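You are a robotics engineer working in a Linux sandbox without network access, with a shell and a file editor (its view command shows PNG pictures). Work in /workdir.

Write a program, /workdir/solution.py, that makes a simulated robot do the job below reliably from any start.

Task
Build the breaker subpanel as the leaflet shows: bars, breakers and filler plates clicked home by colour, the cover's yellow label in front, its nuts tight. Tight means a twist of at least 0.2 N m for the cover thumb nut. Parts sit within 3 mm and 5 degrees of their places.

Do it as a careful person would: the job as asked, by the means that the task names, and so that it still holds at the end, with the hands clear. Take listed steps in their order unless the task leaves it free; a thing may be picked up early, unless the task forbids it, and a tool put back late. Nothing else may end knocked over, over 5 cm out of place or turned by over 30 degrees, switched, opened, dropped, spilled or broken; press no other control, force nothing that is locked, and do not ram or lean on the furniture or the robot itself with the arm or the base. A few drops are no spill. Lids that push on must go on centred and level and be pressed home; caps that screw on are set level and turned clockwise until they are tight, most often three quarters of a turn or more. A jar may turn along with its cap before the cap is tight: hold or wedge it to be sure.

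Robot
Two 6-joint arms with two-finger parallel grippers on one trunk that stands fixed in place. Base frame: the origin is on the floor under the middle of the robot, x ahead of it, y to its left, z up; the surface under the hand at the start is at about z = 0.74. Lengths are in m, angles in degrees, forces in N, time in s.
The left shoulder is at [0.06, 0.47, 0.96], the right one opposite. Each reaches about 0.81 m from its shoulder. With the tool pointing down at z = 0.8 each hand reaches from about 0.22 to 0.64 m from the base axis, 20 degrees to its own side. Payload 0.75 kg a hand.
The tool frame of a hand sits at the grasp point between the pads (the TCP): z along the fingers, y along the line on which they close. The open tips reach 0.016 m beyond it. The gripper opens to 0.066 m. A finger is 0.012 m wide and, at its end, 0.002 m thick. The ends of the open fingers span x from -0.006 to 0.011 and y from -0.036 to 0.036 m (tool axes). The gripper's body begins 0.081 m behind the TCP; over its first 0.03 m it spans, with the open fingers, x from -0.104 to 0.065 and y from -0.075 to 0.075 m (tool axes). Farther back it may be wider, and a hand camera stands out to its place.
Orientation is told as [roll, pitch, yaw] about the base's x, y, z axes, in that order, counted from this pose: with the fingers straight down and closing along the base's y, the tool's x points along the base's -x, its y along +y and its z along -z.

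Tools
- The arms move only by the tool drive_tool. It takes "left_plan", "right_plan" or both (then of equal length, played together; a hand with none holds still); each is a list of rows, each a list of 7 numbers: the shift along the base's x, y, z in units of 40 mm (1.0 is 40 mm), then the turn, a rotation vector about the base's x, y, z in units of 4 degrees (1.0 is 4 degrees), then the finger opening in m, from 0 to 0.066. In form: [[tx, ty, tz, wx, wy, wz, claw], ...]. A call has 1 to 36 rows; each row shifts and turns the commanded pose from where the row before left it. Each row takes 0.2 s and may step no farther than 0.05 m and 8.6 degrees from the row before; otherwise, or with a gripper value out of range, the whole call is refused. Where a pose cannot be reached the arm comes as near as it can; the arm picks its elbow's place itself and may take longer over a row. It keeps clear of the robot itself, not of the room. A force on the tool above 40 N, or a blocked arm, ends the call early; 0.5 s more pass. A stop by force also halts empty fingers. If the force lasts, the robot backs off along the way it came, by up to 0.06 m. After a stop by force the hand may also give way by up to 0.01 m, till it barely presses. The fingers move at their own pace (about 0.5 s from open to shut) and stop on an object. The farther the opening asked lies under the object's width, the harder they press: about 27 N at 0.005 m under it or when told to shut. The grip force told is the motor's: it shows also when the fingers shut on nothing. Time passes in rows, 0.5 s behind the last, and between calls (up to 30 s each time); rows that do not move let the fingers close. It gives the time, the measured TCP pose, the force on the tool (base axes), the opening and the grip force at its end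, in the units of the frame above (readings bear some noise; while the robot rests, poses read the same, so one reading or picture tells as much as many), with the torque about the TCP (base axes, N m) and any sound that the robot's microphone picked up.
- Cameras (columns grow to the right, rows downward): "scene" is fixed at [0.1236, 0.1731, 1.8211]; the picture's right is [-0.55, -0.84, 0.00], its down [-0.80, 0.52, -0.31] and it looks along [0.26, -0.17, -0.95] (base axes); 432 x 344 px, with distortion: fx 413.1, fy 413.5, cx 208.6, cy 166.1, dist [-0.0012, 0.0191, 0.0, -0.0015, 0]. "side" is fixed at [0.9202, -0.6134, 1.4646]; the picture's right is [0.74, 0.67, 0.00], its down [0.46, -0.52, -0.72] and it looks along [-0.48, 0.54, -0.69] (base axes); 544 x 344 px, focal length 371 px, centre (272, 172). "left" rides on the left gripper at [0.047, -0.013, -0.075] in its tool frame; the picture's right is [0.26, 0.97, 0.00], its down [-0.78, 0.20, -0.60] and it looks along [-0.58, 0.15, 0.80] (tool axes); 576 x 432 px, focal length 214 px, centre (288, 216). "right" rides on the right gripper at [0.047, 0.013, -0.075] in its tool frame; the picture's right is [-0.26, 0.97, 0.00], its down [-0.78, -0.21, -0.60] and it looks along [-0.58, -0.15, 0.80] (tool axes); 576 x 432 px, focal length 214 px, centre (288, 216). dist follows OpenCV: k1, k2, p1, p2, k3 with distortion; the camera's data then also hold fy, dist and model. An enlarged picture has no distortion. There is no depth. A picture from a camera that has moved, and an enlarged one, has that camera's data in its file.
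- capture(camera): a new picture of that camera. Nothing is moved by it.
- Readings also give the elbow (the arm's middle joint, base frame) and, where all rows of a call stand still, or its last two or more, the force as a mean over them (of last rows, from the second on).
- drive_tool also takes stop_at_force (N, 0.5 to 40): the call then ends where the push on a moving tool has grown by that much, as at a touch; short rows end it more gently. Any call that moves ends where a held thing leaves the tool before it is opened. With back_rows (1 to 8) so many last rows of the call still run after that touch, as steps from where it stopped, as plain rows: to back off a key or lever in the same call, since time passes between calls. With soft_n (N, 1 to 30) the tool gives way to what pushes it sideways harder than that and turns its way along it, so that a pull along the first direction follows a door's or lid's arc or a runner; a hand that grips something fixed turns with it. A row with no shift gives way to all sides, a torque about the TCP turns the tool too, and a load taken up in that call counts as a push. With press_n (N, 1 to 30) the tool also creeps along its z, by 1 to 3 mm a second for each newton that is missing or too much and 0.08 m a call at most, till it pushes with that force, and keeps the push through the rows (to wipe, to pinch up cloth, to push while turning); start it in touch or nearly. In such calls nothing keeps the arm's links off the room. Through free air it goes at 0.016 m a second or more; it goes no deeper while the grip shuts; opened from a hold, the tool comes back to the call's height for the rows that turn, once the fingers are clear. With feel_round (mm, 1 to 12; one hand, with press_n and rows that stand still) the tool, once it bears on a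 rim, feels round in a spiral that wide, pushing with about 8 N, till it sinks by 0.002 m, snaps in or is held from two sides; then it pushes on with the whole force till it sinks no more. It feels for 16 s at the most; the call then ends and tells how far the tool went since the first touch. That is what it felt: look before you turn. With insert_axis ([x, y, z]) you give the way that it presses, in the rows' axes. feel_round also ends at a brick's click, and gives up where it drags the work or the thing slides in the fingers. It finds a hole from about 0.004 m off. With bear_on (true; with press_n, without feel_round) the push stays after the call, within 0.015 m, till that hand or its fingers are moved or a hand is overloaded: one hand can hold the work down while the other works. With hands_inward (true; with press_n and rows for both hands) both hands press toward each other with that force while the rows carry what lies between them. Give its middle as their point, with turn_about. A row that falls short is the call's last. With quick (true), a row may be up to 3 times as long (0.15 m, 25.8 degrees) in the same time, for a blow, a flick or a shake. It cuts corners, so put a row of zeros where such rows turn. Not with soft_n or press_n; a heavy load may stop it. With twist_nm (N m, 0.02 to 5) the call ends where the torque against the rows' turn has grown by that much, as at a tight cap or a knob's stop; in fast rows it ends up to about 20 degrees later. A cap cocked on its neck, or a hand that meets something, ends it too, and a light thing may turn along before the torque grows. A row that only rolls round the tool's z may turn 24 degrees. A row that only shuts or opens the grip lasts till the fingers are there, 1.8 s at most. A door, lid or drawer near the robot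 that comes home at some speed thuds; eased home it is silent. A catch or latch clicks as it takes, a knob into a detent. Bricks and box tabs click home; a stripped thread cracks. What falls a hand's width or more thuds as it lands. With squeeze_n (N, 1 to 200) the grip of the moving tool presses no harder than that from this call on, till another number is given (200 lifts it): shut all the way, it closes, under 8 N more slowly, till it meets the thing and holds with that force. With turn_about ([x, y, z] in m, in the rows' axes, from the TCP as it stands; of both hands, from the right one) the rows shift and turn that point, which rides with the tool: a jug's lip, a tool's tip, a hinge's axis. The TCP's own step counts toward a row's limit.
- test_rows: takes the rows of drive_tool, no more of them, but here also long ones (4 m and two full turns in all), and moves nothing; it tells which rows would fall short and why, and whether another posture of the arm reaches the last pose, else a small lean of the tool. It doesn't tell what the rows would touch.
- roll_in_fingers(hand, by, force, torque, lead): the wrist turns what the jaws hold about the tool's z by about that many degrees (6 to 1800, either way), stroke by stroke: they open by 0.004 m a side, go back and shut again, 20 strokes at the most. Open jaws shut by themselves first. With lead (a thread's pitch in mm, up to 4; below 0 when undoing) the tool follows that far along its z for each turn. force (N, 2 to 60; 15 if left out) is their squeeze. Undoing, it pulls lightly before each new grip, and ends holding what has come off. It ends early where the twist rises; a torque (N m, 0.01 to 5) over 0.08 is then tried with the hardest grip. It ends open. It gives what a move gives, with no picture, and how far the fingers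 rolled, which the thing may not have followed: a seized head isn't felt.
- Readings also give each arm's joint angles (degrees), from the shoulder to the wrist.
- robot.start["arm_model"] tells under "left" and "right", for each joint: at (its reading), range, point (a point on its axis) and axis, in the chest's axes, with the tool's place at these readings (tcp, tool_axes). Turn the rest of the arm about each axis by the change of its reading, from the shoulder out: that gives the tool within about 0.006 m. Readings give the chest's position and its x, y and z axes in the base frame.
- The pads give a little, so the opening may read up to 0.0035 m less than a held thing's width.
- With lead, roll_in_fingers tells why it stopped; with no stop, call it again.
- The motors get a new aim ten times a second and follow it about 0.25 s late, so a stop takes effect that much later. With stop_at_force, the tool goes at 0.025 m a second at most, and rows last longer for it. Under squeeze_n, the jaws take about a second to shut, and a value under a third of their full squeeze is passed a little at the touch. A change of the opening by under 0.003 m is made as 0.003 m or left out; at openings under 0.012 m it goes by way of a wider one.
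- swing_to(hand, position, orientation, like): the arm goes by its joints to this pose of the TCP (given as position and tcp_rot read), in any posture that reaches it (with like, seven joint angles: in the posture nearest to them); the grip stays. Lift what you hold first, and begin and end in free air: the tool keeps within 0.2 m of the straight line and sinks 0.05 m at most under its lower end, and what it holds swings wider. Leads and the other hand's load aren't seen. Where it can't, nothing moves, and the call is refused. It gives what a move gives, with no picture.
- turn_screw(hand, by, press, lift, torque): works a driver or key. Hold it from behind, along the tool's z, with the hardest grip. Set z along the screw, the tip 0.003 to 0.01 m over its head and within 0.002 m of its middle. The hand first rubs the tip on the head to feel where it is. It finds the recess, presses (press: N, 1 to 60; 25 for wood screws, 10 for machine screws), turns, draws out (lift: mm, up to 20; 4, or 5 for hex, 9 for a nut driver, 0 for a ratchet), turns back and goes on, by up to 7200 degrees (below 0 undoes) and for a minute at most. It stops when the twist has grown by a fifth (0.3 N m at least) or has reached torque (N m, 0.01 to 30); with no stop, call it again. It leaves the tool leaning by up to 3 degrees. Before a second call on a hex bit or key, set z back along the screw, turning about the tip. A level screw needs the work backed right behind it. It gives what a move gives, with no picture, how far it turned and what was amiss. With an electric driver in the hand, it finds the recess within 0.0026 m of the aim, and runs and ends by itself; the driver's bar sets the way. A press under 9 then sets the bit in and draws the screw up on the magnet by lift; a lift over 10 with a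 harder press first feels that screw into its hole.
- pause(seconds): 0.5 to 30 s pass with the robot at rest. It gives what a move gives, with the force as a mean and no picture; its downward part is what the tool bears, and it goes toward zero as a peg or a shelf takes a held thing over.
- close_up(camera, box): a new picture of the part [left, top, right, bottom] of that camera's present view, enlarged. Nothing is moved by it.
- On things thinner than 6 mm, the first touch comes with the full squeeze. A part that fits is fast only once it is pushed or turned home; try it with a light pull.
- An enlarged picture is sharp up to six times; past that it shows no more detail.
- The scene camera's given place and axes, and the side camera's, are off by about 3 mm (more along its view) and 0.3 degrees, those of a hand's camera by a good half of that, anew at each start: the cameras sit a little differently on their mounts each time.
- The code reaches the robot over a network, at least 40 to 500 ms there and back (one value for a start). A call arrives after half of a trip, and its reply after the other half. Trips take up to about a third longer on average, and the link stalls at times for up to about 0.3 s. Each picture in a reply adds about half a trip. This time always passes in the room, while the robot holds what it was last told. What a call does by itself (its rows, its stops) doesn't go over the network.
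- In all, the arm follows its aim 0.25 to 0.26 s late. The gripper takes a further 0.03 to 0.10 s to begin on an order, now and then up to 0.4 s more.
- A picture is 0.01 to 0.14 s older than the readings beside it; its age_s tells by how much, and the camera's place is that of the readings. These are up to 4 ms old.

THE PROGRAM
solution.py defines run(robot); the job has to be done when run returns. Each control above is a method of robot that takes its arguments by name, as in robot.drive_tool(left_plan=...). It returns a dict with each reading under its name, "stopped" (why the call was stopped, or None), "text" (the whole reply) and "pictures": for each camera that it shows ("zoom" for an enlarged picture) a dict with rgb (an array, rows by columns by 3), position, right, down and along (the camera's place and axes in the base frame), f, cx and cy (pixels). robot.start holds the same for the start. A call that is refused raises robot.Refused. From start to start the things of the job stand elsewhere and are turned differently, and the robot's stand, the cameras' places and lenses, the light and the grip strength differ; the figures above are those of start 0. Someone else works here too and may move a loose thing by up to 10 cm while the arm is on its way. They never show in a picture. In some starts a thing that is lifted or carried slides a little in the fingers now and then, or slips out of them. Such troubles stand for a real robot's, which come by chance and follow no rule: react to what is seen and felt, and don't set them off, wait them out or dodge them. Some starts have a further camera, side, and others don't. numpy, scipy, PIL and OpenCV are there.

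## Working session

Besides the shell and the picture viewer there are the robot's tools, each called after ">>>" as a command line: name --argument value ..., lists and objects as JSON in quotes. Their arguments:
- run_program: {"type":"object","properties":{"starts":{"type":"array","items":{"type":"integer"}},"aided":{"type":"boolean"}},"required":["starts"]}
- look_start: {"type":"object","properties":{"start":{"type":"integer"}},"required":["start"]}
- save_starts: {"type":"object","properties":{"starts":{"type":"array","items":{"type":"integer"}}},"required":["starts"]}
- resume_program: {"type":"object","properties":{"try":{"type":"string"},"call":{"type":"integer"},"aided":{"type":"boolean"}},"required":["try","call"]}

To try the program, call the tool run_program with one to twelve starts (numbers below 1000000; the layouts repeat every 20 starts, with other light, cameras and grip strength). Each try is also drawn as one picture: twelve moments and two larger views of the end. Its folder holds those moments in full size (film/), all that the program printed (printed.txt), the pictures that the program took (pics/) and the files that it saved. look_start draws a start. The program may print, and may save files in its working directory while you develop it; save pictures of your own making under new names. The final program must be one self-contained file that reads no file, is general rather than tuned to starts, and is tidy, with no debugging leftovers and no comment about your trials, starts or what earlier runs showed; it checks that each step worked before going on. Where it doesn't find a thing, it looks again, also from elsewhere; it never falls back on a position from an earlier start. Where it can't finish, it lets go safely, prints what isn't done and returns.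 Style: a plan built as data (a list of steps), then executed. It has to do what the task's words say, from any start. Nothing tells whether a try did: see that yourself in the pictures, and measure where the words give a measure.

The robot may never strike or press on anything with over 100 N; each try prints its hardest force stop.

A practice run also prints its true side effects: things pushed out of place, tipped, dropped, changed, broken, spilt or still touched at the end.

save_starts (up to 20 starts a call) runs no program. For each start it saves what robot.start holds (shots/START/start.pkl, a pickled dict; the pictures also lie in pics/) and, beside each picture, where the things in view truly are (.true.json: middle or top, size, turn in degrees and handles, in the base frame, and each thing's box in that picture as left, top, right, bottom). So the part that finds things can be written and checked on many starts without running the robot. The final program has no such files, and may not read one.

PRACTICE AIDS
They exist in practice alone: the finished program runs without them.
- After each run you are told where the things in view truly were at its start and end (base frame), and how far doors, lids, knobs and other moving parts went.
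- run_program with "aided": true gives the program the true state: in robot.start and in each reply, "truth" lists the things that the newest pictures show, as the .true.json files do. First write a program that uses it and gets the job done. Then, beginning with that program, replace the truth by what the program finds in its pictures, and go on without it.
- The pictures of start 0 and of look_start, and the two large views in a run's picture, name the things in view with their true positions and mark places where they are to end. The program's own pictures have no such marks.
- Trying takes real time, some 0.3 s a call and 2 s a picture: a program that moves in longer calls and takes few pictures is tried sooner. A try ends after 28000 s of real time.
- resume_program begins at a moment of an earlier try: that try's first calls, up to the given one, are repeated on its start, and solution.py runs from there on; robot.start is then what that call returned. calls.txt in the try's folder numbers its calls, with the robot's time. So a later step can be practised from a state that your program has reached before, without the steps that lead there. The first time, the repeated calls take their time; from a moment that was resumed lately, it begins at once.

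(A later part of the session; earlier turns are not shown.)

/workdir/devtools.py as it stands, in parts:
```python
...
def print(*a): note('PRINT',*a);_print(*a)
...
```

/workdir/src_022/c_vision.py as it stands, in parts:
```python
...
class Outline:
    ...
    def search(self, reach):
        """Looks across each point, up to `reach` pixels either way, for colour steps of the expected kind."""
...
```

```bash
cd /workdir && for d in runs/01[89]* runs/02*; do n=$(grep -c "^gripped" $d/log.txt 2>/dev/null); m=$(grep -c "left the tool" $d/log.txt 2>/dev/null); echo "$d lifts $n left $m"; done; grep -B3 -A3 "left the tool" runs/022*/log.txt | grep -v "pic \|look share\|short\|^press" | cut -c1-210 | sed 's/the commanded pose is now.*//' | head -70
```

```text
runs/018_start3 lifts  left 
runs/019_start23 lifts 4 left 0
runs/019_start3 lifts 7 left 0
runs/020_start23 lifts 5 left 5
runs/020_start5 lifts 16 left 0
runs/021_start24 lifts  left 
runs/021_start3 lifts  left 
runs/022_start0 lifts 29 left 4
runs/022_start1 lifts 27 left 2
runs/022_start3 lifts 23 left 4
runs/022_start5 lifts 39 left 6
runs/023_start0 lifts 3 left 1
runs/023_start1 lifts 0 left 0
runs/023_start18 lifts 4 left 0
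runs/023_start20 lifts 3 left 3
runs/023_start3 lifts 3 left 1
runs/023_start40 lifts 3 left 0
runs/023_start5 lifts 5 left 0
runs/023_start6 lifts 3 left 0
runs/023_start7 lifts 6 left 0
runs/022_start0/log.txt-turned 1440 w 24.4 [0.3 0.7 1.7] M [0.18, -0.18, -0.03] 22.4 1258.2
runs/022_start0/log.txt-turned 1680 w 24.4 [-0.2  2.1  1.0] M [0.21, -0.18, 0.04] 20.6 1275.8
runs/022_start0/log.txt-turned 1920 w 24.4 [-0.1  2.6  1.7] M [0.15, -0.05, 0.03] 16.3 1294.2
runs/022_start0/log.txt:   heard/stopped None stopped in row 17 (right hand): the held thing left the tool; 
runs/022_start0/log.txt-turned 2160 w 20.5 [ -3.1 -17.3   1.5] M [-0.19, 0.11, 0.05] 0.3 1309.3
--
runs/022_start0/log.txt-turned 1485 w 24.4 [ 0.1 -0.2  2.3] M [0.03, 0.07, 0.03] 20.4 1496.1
runs/022_start0/log.txt-turned 1732 w 24.4 [-0.4 -0.3  3.0] M [-0.03, 0.03, 0.04] 20.2 1514.3
runs/022_start0/log.txt-turned 1980 w 24.4 [ 0.1 -0.3  3.1] M [0.15, 0.0, 0.23] 20.6 1532.7
runs/022_start0/log.txt:   heard/stopped None stopped in row 13 (left hand): the held thing left the tool; 
runs/022_start0/log.txt-turned 2228 w 19.8 [ 9.1 -0.5  6.2] M [0.05, 0.21, 0.01] 0.1 1547.1
--
runs/022_start0/log.txt-turned 1658 w 24.2 [-5.5  2.4  2.8] M [0.11, -0.2, 0.1] 16.4 1779.8
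runs/022_start0/log.txt-turned 1785 w 21.1 [-2.0 -4.2  7.1] M [0.21, -0.06, 0.07] 0.1 1792.5
runs/022_start0/log.txt-turned 1912 w 21.3 [-2.1 -4.2  7.3] M [0.23, -0.04, 0.07] 0.1 1805.8
runs/022_start0/log.txt:   heard/stopped None stopped in row 2 (right hand): the held thing left the tool; 
runs/022_start0/log.txt-turned 2040 w 20.8 [ 5.0 -4.1  7.0] M [0.17, -0.11, 0.09] 0.0 1818.3
runs/022_start0/log.txt-turned 2168 w 24.7 [-1.0  0.0 -2.0] M [0.24, -0.13, 0.1] 20.7 1831.2
runs/022_start0/log.txt-turned 2295 w 25.0 [-0.4 -0.4 -2.1] M [0.19, -0.12, 0.11] 26.1 1844.1
--
runs/022_start0/log.txt-turned 1890 w 24.4 [-5.9 -2.3  2.6] M [-0.05, -0.13, 0.19] 16.3 2110.4
runs/022_start0/log.txt-turned 2025 w 24.4 [-5.8 -3.0  2.8] M [0.04, -0.14, 0.12] 16.3 2123.3
runs/022_start0/log.txt-turned 2160 w 24.4 [-6.3 -3.0  3.7] M [-0.1, -0.08, 0.14] 17.1 2136.3
runs/022_start0/log.txt:   heard/stopped None stopped in row 20 (left hand): the held thing left the tool; 
runs/022_start0/log.txt-turned 2295 w 18.7 [-7.2 -8.9  6.4] M [0.12, 0.13, -0.13] 1.1 2148.9
--
runs/022_start1/log.txt-land [ 0.1 -0.6  0.3]
runs/022_start1/log.txt-gripped 12.3 expected 12
runs/022_start1/log.txt-F0 [-4.5  0.8  4.7]
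runs/022_start1/log.txt:   heard/stopped None stopped in row 5 (left hand): the held thing left the tool; 
runs/022_start1/log.txt-lifted [ -0.9   0.8 -15.7] [0.1 0.2 0.0] F [ 6.5 -2.9  1.2] w 0.0
runs/022_start1/log.txt-PRINT green breaker: it has slipped out; looking again
--
runs/022_start1/log.txt-turned 1485 w 24.4 [-0.6  0.1  0.2] M [0.0, -0.07, 0.01] 18.5 1261.1
runs/022_start1/log.txt-turned 1732 w 24.4 [-0.2 -1.1  0.3] M [0.17, -0.17, 0.02] 19.1 1279.4
runs/022_start1/log.txt-turned 1980 w 24.9 [-0.5 -1.2  1.0] M [0.09, -0.2, 0.18] 20.9 1297.3
runs/022_start1/log.txt:   heard/stopped None stopped in row 20 (right hand): the held thing left the tool; 
runs/022_start1/log.txt-turned 2228 w 21.3 [-9.5 -3.7 -0.3] M [0.05, -0.08, 0.01] 2.7 1313.2
--
runs/022_start3/log.txt-turned 1485 w 24.4 [ 1.1 -0.8  0.8] M [-0.02, 0.0, 0.06] 31.6 1092.3
runs/022_start3/log.txt-turned 1732 w 24.8 [ 0.8 -0.6  0.9] M [-0.02, -0.03, 0.05] 32.5 1111.7
runs/022_start3/log.txt-turned 1980 w 23.8 [-1.4  6.6  1.6] M [-0.08, 0.22, 0.18] 29.9 1131.2
runs/022_start3/log.txt:   heard/stopped None stopped in row 33 (right hand): the held thing left the tool; 
runs/022_start3/log.txt-turned 2228 w 20.8 [-7.0 13.9  2.8] M [0.14, -0.12, 0.07] 1.6 1150.7
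--
runs/022_start3/log.txt-turned 1890 w 22.4 [-0.2  0.7  6.9] M [0.02, 0.17, 0.02] 16.1 1544.5
runs/022_start3/log.txt-turned 1942 w 24.1 [-0.8  0.8  0.1] M [0.31, 0.19, 0.17] 31.7 1553.8
runs/022_start3/log.txt-turned 1995 w 24.1 [-0.3  0.6 -0.3] M [0.28, 0.16, 0.25] 31.3 1563.0
runs/022_start3/log.txt:   heard/stopped None stopped in row 5 (right hand): the held thing left the tool; 
runs/022_start3/log.txt-turned 2048 w 20.8 [5.7 1.9 8.3] M [0.13, -0.03, 0.07] 0.1 1571.8
runs/022_start3/log.txt-turned 2100 w 24.4 [-1.6  0.0 -1.7] M [0.04, -0.07, 0.38] 31.9 1581.2
runs/022_start3/log.txt-turned 2152 w 22.8 [-5.9 -1.3 -2.2] M [0.16, 0.03, -0.02] 17.2 1590.7
--
runs/022_start3/log.txt-turned 1950 w 24.1 [-6.9  2.6  0.7] M [0.39, -0.03, 0.2] 29.7 1915.5
runs/022_start3/log.txt-turned 2048 w 24.1 [-6.6  2.4  1.7] M [0.24, -0.16, 0.17] 28.6 1926.9
runs/022_start3/log.txt-turned 2145 w 22.8 [-11.0   3.9  -0.3] M [-0.03, 0.22, -0.16] 17.7 1938.9
runs/022_start3/log.txt:   heard/stopped None stopped in row 11 (right hand): the held thing left the tool; 
runs/022_start3/log.txt-turned 2242 w 21.1 [-13.3   2.4  -4.5] M [-0.2, 0.1, -0.16] 0.7 1950.1
runs/022_start3/log.txt-turned 2340 w 21.5 [-7.5  6.7 -3.8] M [0.1, 0.0, 0.18] 8.0 1962.7
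--
runs/022_start3/log.txt-turned 630 w 24.4 [-1.7  4.3  0.4] M [0.08, -0.09, 0.1] 30.0 2133.7
runs/022_start3/log.txt-turned 735 w 24.1 [-0.6  6.5  2.3] M [0.15, -0.26, 0.07] 31.5 2145.6
runs/022_start3/log.txt-turned 840 w 24.1 [-0.3  8.5  1.6] M [-0.06, -0.04, 0.09] 32.1 2157.5
runs/022_start3/log.txt:   heard/stopped None stopped in row 3 (left hand): the held thing left the tool; 
runs/022_start3/log.txt-turned 945 w 20.5 [-14.1  -9.7  -1.7] M [-0.14, -0.01, -0.04] 0.1 2167.2
runs/022_start3/log.txt-turned 1050 w 20.8 [ 8.2 14.5 -7.2] M [-0.05, -0.13, 0.15] 0.8 2180.6
runs/022_start3/log.txt-turned 1155 w 21.5 [ 7.8 14.4 -6.5] M [-0.1, -0.12, 0.15] 1.4 2191.6
--
runs/022_start5/log.txt-land [-0.2  2.2  0.1]
runs/022_start5/log.txt-gripped 43.7 expected 43.4
```

```bash
cd /workdir && for d in runs/020_start23 runs/022_start1 runs/022_start5 runs/023_start20; do echo == $d; grep -n "^HOP\|left the tool\|PRINT\|^stock\|^lifted" $d/log.txt | grep -B2 -A3 "left the tool" | grep -v turned | cut -c1-260 | sed 's/the commanded pose is now.*//; s/array//g'; done | head -80; ls runs/022_start5; head -30 runs/022_start5/printed.txt
```

```text
== runs/020_start23
5:HOP steel cover U cost 11 right w 11.7 lean 20 20 [  -5.1 -319.3   12.0] [ 0.0  0.0 53.0] t 7.6
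42:HOP silver nut U cost 9 right w 25.6 lean 0 0 [-172.9 -159.8   -0.0] [ -89.0 -134.0   55.0] t 69.8
136:   heard/stopped right None stopped in row 2 (right hand): the held thing left the tool; 
144:   heard/stopped right None stopped in row 36 (right hand): the held thing left the tool; 
154:   heard/stopped right None stopped in row 2 (right hand): the held thing left the tool; 
162:   heard/stopped right None stopped in row 34 (right hand): the held thing left the tool; 
171:   heard/stopped right None stopped in row 13 (right hand): the held thing left the tool; 
179:HOP silver nut U cost 14 right w 25.6 lean 35 35 [-172.9 -217.7   -0.0] [  89.0 -134.0   55.0] t 497.2
509:HOP orange filler U cost 20 right w 11.8 lean 40 40 [-174.8 -390.5    0.0] [ 43.0 -78.7  50.0] t 1218.0
542:HOP orange filler U cost 13 right w 31.4 lean 20 20 [-174.6 -445.8   -0.0] [-43.0 -78.7  50.0] t 1258.9
== runs/022_start1
227:lifted [ 1.4 -3.0 -7.3] [-0.6  0.3 -0.4] F [ 0.9  0.5 -6.8] w 14.0
248:HOP green breaker U cost 39 left w 12 lean 30 30 [ 69.9 245.1   0.0] [-175.0   40.0    0.0] t 394.2
256:   heard/stopped None stopped in row 5 (left hand): the held thing left the tool; 
257:lifted [ -0.9   0.8 -15.7] [0.1 0.2 0.0] F [ 6.5 -2.9  1.2] w 0.0
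259:PRINT green breaker: it has slipped out; looking again
260:stock: searched [('bar', 'white'), ('breaker', 'green'), ('breaker', 'blue')] 3 have 20 [('white bar', np.False_, ([-101.5, -325.9])), ('blue breaker', np.True_, ([ 70.1, 163.1])), ('green breaker', np.False_, ([ 70.9, 221.5]))]
--
702:HOP silver nut U cost 9 right w 25.6 lean 10 10 [-172.9 -275.9    0.0] [ -89.0 -134.0   56.0] t 1099.0
711:lifted [-0.5 -1.4  1.4] [-0.2 -0.1  0.0] F [ 0.4  0.5 -5.8] w 24.9
733:   heard/stopped None stopped in row 20 (right hand): the held thing left the tool; 
739:HOP silver nut U cost 20 left w 25.6 lean 45 45 [-173.0 -159.8   -0.0] [-89.0 134.0  56.0] t 1107.0
748:lifted [-1.8  1.3 -7.5] [ 0.7  0.4 -0.5] F [ 0.7 -2.5 -5.3] w 24.9
784:HOP silver nut U cost 18 right w 25.6 lean 45 45 [-173.0 -217.9   -0.0] [  89.0 -134.0   56.0] t 1336.2
== runs/022_start5
187:lifted [-0.5 -0.4 -2.0] [-0.2  0.1 -0.0] F [-0.4  0.1 -5.1] w 10.9
205:HOP yellow main L cost 43 left w 43.4 lean 20 70 [-178.2  202.9   25.4] [-175.0  240.0    0.0] t 216.9
217:   heard/stopped None stopped in row 6 (left hand): the held thing left the tool; 
218:lifted [ 2.4  0.0 -4.2] [ 0.1 -0.2  0.3] F [-2.1  0.8  0.1] w 0.0
219:PRINT yellow main: it has slipped out; looking again
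220:stock: searched [('bar', 'white'), ('main', 'yellow')] 2 have 20 [('yellow main', np.False_, ([-169.0,  252.0])), ('white bar', np.False_, ([ -73.0, -324.0]))]
--
341:HOP red breaker U cost 29 left w 12 lean 0 0 [-153.8  304.5    0.0] [-160.0  200.0    0.0] t 685.5
349:lifted [-1.7 -1.0  1.1] [ 0.0 -0.0 -0.2] F [ 1.3 -0.2 -5.0] w 12.1
350:   heard/stopped thud stopped in row 13 (left hand): the held thing left the tool; 
351:PRINT red breaker: it has slipped out; looking again
352:stock: searched [('bar', 'white'), ('breaker', 'red')] 2 have 20 [('red breaker', np.True_, ([-154.5,  239.3])), ('white bar', np.False_, ([ -73.0, -323.8]))]
354:HOP red breaker U cost 29 left w 12 lean 0 0 [-154.5  239.3   -0.0] [-160.0  200.0    0.0] t 759.6
--
388:lifted [-0.1 -1.3 -6.3] [-0.7  0.1 -0.1] F [ 1.8  3.4 -5.3] w 12.1
406:HOP green breaker U cost 28 left w 12 lean 20 20 [ 69.8 244.7   0.0] [-145.0  160.0    0.0] t 817.3
414:   heard/stopped None stopped in row 5 (left hand): the held thing left the tool; 
415:lifted [ -1.8  -0.3 -10.1] [-0.0  0.2 -0.1] F [-1.9 -0.5 -1.0] w 0.0
416:PRINT green breaker: it has slipped out; looking again
417:stock: searched [('bar', 'white'), ('breaker', 'red'), ('breaker', 'green')] 4 have 20 [('red breaker', np.False_, ([ 71.4, 351.5])), ('green breaker', np.False_, ([ 61.8, 278.6])), ('blue breaker', np.False_, ([ 67.7, 441.9]))]
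--
452:lifted [-2.1 -2.0 -6.0] [-0.4 -0.1  0.2] F [ 0.5  1.3 -6.5] w 12.1
475:HOP blue breaker U cost 24 left w 12 lean 0 0 [-42.1 184.7   0.0] [-145.0   80.0    0.0] t 967.0
484:   heard/stopped None stopped in row 5 (left hand): the held thing left the tool; 
485:lifted [ -0.6   0.0 -19.9] [ 0.1  0.1 -0.1] F [ 2.9 -2.6  0.1] w 0.0
486:PRINT blue breaker: it has slipped out; looking again
487:stock: searched [('bar', 'white')] 1 have 20 [('white bar', np.False_, ([ -73.1, -324.0]))]
--
853:HOP silver nut U cost 9 right w 25.6 lean 0 0 [-172.9 -334.3   -0.5] [ -89.0 -134.0   56.0] t 1671.8
863:lifted [-0.1 -1.7  0.6] [ 0.1 -0.2 -0.1] F [-0.5  0.2 -5.7] w 24.2
887:   heard/stopped None stopped in row 24 (right hand): the held thing left the tool; 
893:HOP silver nut U cost 16 right w 25.6 lean 35 35 [-172.8 -160.2   -0.0] [-89.0 134.0  56.0] t 1919.6
905:lifted [-0.1  2.1  2.3] [ 0.3 -0.3 -0.0] F [ 0.4 -0.3 -5.6] w 25.0
947:   heard/stopped None stopped in row 5 (right hand): the held thing left the tool; 
956:HOP silver nut U cost 13 right w 25.6 lean 30 30 [-172.9 -218.2   -0.0] [  89.0 -134.0   56.0] t 2256.2
964:lifted [-1.4  1.7  0.4] [ 0.5 -0.1  0.1] F [ 0.3 -0.6 -6.0] w 24.2
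1005:HOP silver nut U cost 25 right w 25.6 lean 0 0 [-172.8 -276.1    0.0] [-175.0  -80.0    0.0] t 2553.3
== runs/023_start20
1:stock: searched [('bar', 'white'), ('bar', 'green'), ('main', 'yellow')] 20 have 20 [('steel cover', True, ([  -5.1, -319.4,   21.3])), ('blue breaker', True, ([ 70.0, 184.9,  34.1])), ('blue breaker', True, ([ 70.1, 365.3,  34.1]))]
25:HOP silver nut U cost 9 right w 25.6 lean 0 0 [-173.1 -217.9   -0.0] [ -89.0 -134.0   56.0] t 98.4
72:   heard/stopped None stopped in row 17 (right hand): the held thing left the tool; 
75:   heard/stopped None stopped in row 14 (right hand): the held thing left the tool; 
98:HOP silver nut U cost 11 right w 25.6 lean 20 20 [-173.1 -159.9   -0.0] [  89.0 -134.0   56.0] t 465.8
106:   heard/stopped None stopped in row 7 (right hand): the held thing left the tool; 
108:PRINT silver nut: it has slipped out; looking again
110:stock: searched [] 0 have 18 []
112:HOP silver nut U cost 10 right w 25.6 lean 20 20 [-176.4 -154.5   93.3] [  89.0 -134.0   56.0] t 487.2
calls.txt
film
film.png
kept
log.txt
parts.pkl
pics
printed.txt
solution.py
white bar: it does not go in; looking again
white bar: no way to it; looking again
white bar: no way to it; looking again
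white bar: no way to it; looking again
white bar: no way to it; looking again
white bar: no way to it; looking again
Not done ('bar', 'white')
green bar: it does not stand as it was put; looking again
green bar: it does not stand as it was put; looking again
yellow main: it has slipped out; looking again
red breaker: it has slipped out; looking again
green breaker: it has slipped out; looking again
blue breaker: it has slipped out; looking again
silver nut: the fingers do not get to it; looking again
silver nut: it is not where it was; looking again
```

```bash
cd /workdir && grep -v "pic \|look share\|short" runs/023_start18/log.txt | cut -c1-200 | sed 's/array//g' | head -75
```

```text
stock: searched [('bar', 'white'), ('bar', 'green'), ('main', 'yellow')] 20 have 20 [('white bar', False, ([-166.8,  127.2,    6.0])), ('silver nut', True, ([-155.7, -168.9,    7.1])), ('sil

HOP white bar L cost 27 right w 16.3 lean 20 48 [-158.1  125.0    6.0] [-170.0  -80.0  110.0] t 12.0
sight white bar share 0.81 n 123 like 0.69 [-0.0 -0.3 -1.2] [-0.0  0.1 -0.1]
      TRUE neutral bar [-166.0  127.0    6.0] yaw 27.0 tilt 90 foot 0
land [-0.5  0.9  1.3]
gripped 14.8 expected 16.3
in hand share 0.70 n 48 [ 1.1  1.4 -0.5] [ 0.7  0.4 -0.2] at [-169.2  -77.8  108.6] [  13.1  -59.2 -144.6] w 14.8
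      TRUE neutral bar [-172.0  -74.0  116.0] yaw -65.0 tilt 45 foot 105
OVER left lean 10 [  0.0 121.0  26.0] [ 38.2   7.6 134.1  86.5  34.6 -53.0] [-62.9  37.1  81.6 -34.8  20.6 124.6]
sight white bar share 0.82 n 97 like 0.70 [-1.5 -4.4  2.6] [-2.3 -0.6 -0.2]
      TRUE neutral bar [-173.0  -75.0  117.0] yaw -65.0 tilt 45 foot 106
taker off [ 0.9  1.3 -2.5]
gripped 11.0 expected 12.3
in hand share 0.54 n 101 [ 1.0 -1.9 -0.1] [-2.1  1.2  0.5] at [  1.4 118.1  50.0] [-2.3  1.2  0.6] w 11.0
      TRUE neutral bar [ -4.0 118.0  62.0] yaw 90.0 tilt 1 foot 53
land [-1.0  0.1  0.8]
lowered [-1.4  0.4 -0.3] [0.1 0.2 0.2]
press 4 [ 0.2 -0.1 -0.7] [-0.1 -0.0 -0.0] F [-1.9  1.6  6.9]  
press 8 [ 0.3 -0.1 -0.7] [-0.1 -0.0 -0.0] F [ 4.2 -3.2 10.6]  
press 12 [ 0.3 -0.1 -0.8] [-0.2  0.1  0.1] F [-2.2  2.9 14.5]  
press 15 [ 0.2 -0.1 -0.8] [-0.1  0.2  0.2] F [ 2.5 -0.8 16.7]  
press 18 [ 0.3 -0.1 -1.0] [-0.3  0.1  0.1] F [ 0.3  0.0 20.0]  
press 21 [ 0.2 -0.0 -1.0] [-0.1  0.2  0.2] F [-5.0  5.9 20.2]  
press 24 [ 0.3 -0.0 -1.2] [-0.1  0.2  0.2] F [ 3.4 -2.4 25.1]  
press 27 [ 0.3 -0.0 -2.7] [-0.4 -0.0  0.2] F [-1.0  3.1 24.3]  
press 30 [ 0.2  0.0 -2.7] [-0.3 -0.0  0.2] F [ 6.1 -3.7 26.5]  
press 30 [ 0.1  0.1 -2.7] [-0.0 -0.1  0.2] F [-4.4  6.0 25.2]  
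in hand share 0.49 n 88 [-0.0 -0.4  1.4] [-1.9  2.0 -0.8] at [  0.1 119.9  52.7] [-2.0  1.8 -0.7] w 11.0
      TRUE neutral bar [ -5.0 120.0  65.0] yaw 89.0 tilt 2 foot 54
land [-1.1 -2.2  0.5]
land [ 0.4  3.3 -0.6]
land [-0.5 -0.7  0.7]
lowered [-0.6 -1.5  1.1] [-0.3 -0.1 -0.3]
press 4 [ 0.0  0.3 -0.4] [-0.0  0.2  0.3] F [-8.2  9.4  5.7]  
press 8 [ 0.6  1.0 -2.2] [-0.1  0.2  0.4] F [-2.4  3.0  8.2]  
press 12 [ 0.7  1.0 -2.3] [-0.2  0.2  0.4] F [-1.2  2.5 14.8]  
press 15 [ 0.8  0.9 -2.5] [-0.4  0.1  0.4] F [ 5.6 -4.0 18.0]  
press 18 [ 0.7  0.9 -2.4] [-0.1  0.3  0.4] F [-5.7  7.7 18.0]  
press 21 [ 0.8  0.8 -2.5] [-0.1  0.3  0.4] F [ 1.6  0.3 23.8]  
press 24 [ 0.9  0.7 -2.7] [-0.2  0.1  0.2] F [ 5.0 -3.5 27.3]  
press 27 [ 0.9  0.7 -2.7] [-0.2 -0.1  0.1] F [ 1.6  0.8 28.3]  
press 30 [ 0.8  0.8 -2.7] [-0.1 -0.0  0.2] F [-6.0  9.5 28.6]  
press 30 [ 0.9  0.8 -2.7] [-0.1 -0.0  0.2] F [-1.3  4.7 29.9]  
in hand share 0.58 n 93 [-2.6  0.0  2.2] [ 1.9  4.6 -0.3] at [-177.5  120.4   21.0] [ -0.7   4.9 -60.5] w 11.0
      TRUE neutral bar [-177.0  122.0   32.0] yaw 30.0 tilt 6 foot 18
set [ 1.1 -0.8 -0.6]
sight white bar share 0.79 n 122 like 0.83 [ 0.6  0.4 -1.7] [ 0.0 -0.3  0.9]
      TRUE neutral bar [-174.0  121.0    8.0] yaw 31.0 tilt 0 foot 0
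PRINT white bar: it does not click home; looking again
follow 0.83 [-0.0 -0.0 -0.0] [-0.0  0.0  0.0]
stock: searched [] 0 have 20 []

HOP white bar U cost 10 left w 12.3 lean 10 10 [-174.4  121.3   -1.7] [  0.0 121.0  26.0] t 195.8
sight white bar share 0.89 n 168 like 0.85 [ 0.6  0.2 -0.2] [ 0.0 -0.3 -0.2]
      TRUE neutral bar [-174.0  121.0    8.0] yaw 31.0 tilt 0 foot 0
land [-0.3  0.7  0.9]
gripped 11.0 expected 12.3
in hand share 0.65 n 129 [-1.9 -2.1 -0.1] [-0.8  0.4  0.0] at [ -1.7 117.9  51.6] [-1.0  0.1  0.0] w 11.0
      TRUE neutral bar [ -2.0 118.0  62.0] yaw 90.0 tilt 0 foot 54
land [-0.9 -0.3 -1.0]
lowered [ 0.2  0.5 -1.2] [-0.0  0.1  0.1]
press 4 [ 0.0 -0.1 -0.1] [-0.0 -0.0  0.1] F [-1.4  1.2  6.2]  
press 8 [ 0.2 -0.4 -0.3] [-0.2 -0.1  0.1] F [-4.8  5.1 10.4]  
press 12 [-0.0 -0.5 -0.3] [-0.2 -0.0  0.1] F [ 2.1 -1.9 13.6]  
press 15 [-0.3 -0.2 -0.4] [-0.2  0.3  0.2] F [ 0.9 -0.6 16.7]  
   heard/stopped snap None []
press 18 [-0.1 -0.2 -1.6] [-0.2  0.2  0.2] F [ 5.7 -5.7 19.4] snap 
sight white bar share 0.60 n 31 like 0.64 [ 0.3 -0.3  0.9] [-0.1 -0.6  0.2]
      TRUE neutral bar [  0.0 121.0  34.0] yaw 90.0 tilt 0 foot 26
RESULT white bar [ 0.4 -0.1 -1.9] [-0.3 -0.4  0.5]

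HOP green bar U cost 9 right w 12.3 lean 0 0 [-169.7  -44.9   -0.0] [   0.0 -121.0   26.0] t 121.1
sight green bar share 0.75 n 118 like 0.87 [-0.3  0.1 -0.6] [-0.1 -0.1 -0.2]
      TRUE ground bar [-170.0  -45.0    8.0] yaw 0.0 tilt 0 foot 0
```

```bash
cd /workdir && python3 - <<'E'
import re,glob
import numpy as np
for f in sorted(glob.glob('runs/022*/log.txt')):
    last=None;out=[];kind=''
    for l in open(f):
        m=re.search(r'look share (\S+) n (\d+)',l)
        if m: last=(float(m[1]),int(m[2]))
        if l.startswith('HOP'): kind=l.split()[2] if len(l.split())>2 else ''
        m=re.search(r'in hand share (\S+) n (\d+).* at \[\s*(\S+)\s+(\S+)',l)
        if m and abs(float(m[3]))<110 and abs(float(m[4]))<150: out.append('%s:%.2f/%d(%s)'%(kind[:3],*last,m[1]))
    print(f,' '.join(out))
E
grep -h "^sight" runs/022*/log.txt | awk '{for(i=1;i<=NF;i++){if($i=="share")s=$(i+1);if($i=="like")k=$(i+1)}; print $3, s+k}' | sort | awk '{a[$1]=a[$1]" "$2} END{for(k in a)print k":"a[k]}' | cut -c1-500
```

```text
runs/022_start0/log.txt bar:0.68/213(0.83) mai:0.75/317(0.68) bre:0.67/341(0.66) bre:0.74/210(0.72) bre:0.71/214(0.60) bre:0.76/422(0.52) bre:0.75/305(0.57) bre:0.70/410(0.63) bre:0.71/532(0.53) bre:0.71/569(0.54) bre:0.72/564(0.50) bre:0.77/625(0.63) bre:0.74/585(0.76) [np:0.69/352(0.81) [np:0.72/138(0.68) [np:0.72/179(0.76) nut:0.78/165(0.75) nut:0.71/186(0.65) nut:0.71/274(0.74) nut:0.70/256(0.40) fil:0.77/194(0.77) fil:0.80/489(0.67)
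runs/022_start1/log.txt bar:0.72/232(0.42) bar:0.71/219(0.40) bar:0.79/195(0.45) bar:0.79/181(0.46) bar:0.79/194(0.46) bar:0.74/224(0.45) mai:0.73/177(0.64) bre:0.61/130(0.54) bre:0.73/258(0.65) bre:0.71/281(0.63) bre:0.68/364(0.65) bre:0.72/374(0.59) bre:0.68/476(0.43) bre:0.65/483(0.68) bre:0.72/303(0.72) bre:0.79/628(0.72) bre:0.74/616(0.65) [np:0.71/249(0.84) [np:0.64/104(0.79) [np:0.63/116(0.76) nut:0.72/156(0.84) nut:0.71/259(0.69) nut:0.71/261(0.70) nut:0.56/209(0.61) fil:0.75/175(0.65) fil:0.75/140(0.63) fil:0.75/134(0.70) fil:0.75/125(0.61) fil:0.76/125(0.61) fil:0.68/173(0.83) fil:0.75/179(0.65) fil:0.74/204(0.63) fil:0.77/198(0.72)
runs/022_start3/log.txt bar:0.76/257(0.77) mai:0.70/208(0.59) bre:0.80/126(0.61) bre:0.79/152(0.58) bre:0.69/392(0.66) bre:0.71/439(0.66) bre:0.74/356(0.56) bre:0.73/467(0.66) bre:0.73/545(0.67) bre:0.72/556(0.80) bre:0.72/569(0.63) bre:0.75/565(0.54) [np:0.65/245(0.82) [np:0.74/149(0.65) [np:0.61/129(0.77) nut:0.80/167(0.74) nut:0.73/264(0.71) nut:0.75/286(0.79) nut:0.66/268(0.56) fil:0.27/67(0.71) fil:0.27/67(0.69) fil:0.26/69(0.65) fil:0.25/72(0.69) fil:0.27/69(0.69) fil:0.26/64(0.59) fil:0.26/68(0.64) fil:0.24/60(0.60) fil:0.25/63(0.61) fil:0.25/65(0.68)
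runs/022_start5/log.txt bar:0.81/301(0.35) bar:0.81/301(0.45) bar:0.77/230(0.45) bar:0.75/233(0.42) bar:0.76/231(0.42) bar:0.79/256(0.51) bar:0.75/223(0.46) mai:0.87/172(0.69) bre:0.78/313(0.68) bre:0.69/362(0.73) bre:0.67/399(0.68) bre:0.67/405(0.59) bre:0.76/465(0.73) bre:0.72/508(0.67) bre:0.75/597(0.86) bre:0.73/576(0.60) bre:0.73/576(0.65) bre:0.72/511(0.57) [np:0.72/335(0.86) [np:0.62/137(0.81) [np:0.68/164(0.66) nut:0.77/113(0.65) nut:0.74/307(0.81) nut:0.68/258(0.75) nut:0.70/290(0.75) fil:0.74/184(0.79) fil:0.72/423(0.49)
nut: 0.01 0.35 0.37 0.52 0.54 0.57 0.58 0.59 0.6 0.61 0.63 0.7 1.13 1.19 1.21 1.26 1.29 1.3 1.35 1.35 1.38 1.42 1.43 1.45 1.47 1.48 1.49 1.49 1.5 1.52 1.55 1.56 1.57 1.59 1.6 1.61 1.61 1.62 1.64 1.64 1.64 1.66 1.66 1.66 1.67 1.67 1.7 1.7 1.7 1.74 1.74 1.76 1.76 1.76 1.77 1.77 1.78 1.78 1.79 1.79 1.8 1.81
main: 1.4 1.44 1.54 1.57 1.58 1.6 1.62 1.63 1.64 1.64 1.64 1.73 1.79
breaker: 1.3 1.39 1.39 1.39 1.4 1.42 1.42 1.43 1.43 1.44 1.45 1.45 1.46 1.46 1.47 1.47 1.47 1.48 1.48 1.49 1.5 1.5 1.5 1.52 1.52 1.53 1.53 1.53 1.54 1.54 1.54 1.54 1.55 1.55 1.56 1.56 1.57 1.57 1.58 1.58 1.58 1.58 1.58 1.58 1.58 1.58 1.59 1.59 1.59 1.59 1.59 1.59 1.59 1.6 1.6 1.6 1.6 1.6 1.6 1.6 1.61 1.61 1.61 1.61 1.61 1.62 1.62 1.62 1.62 1.62 1.62 1.62 1.62 1.62 1.62 1.62 1.62 1.63 1.63 1.63 1.63 1.63 1.64 1.64 1.64 1.64 1.64 1.64 1.64 1.65 1.65 1.65 1.65 1.65 1.65 1.65 1.65 1.66 1.66 1.66 1.6
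filler: -0.03 1.45 1.47 1.48 1.5 1.5 1.6 1.68 1.69 1.7 1.75 1.76 1.77 1.8
cover: 1.4 1.51 1.55 1.59 1.63 1.63 1.63 1.64 1.65 1.65 1.66 1.66 1.67 1.69 1.69 1.69 1.7 1.74 1.74 1.74 1.75 1.75 1.76 1.83
bar: -0.03 0.06 0.29 0.31 0.32 0.33 0.33 0.34 0.35 0.36 0.88 0.91 0.96 0.97 1.16 1.18 1.19 1.19 1.2 1.25 1.25 1.25 1.3 1.31 1.32 1.32 1.35 1.36 1.39 1.44 1.47 1.49 1.64 1.68 1.75
```

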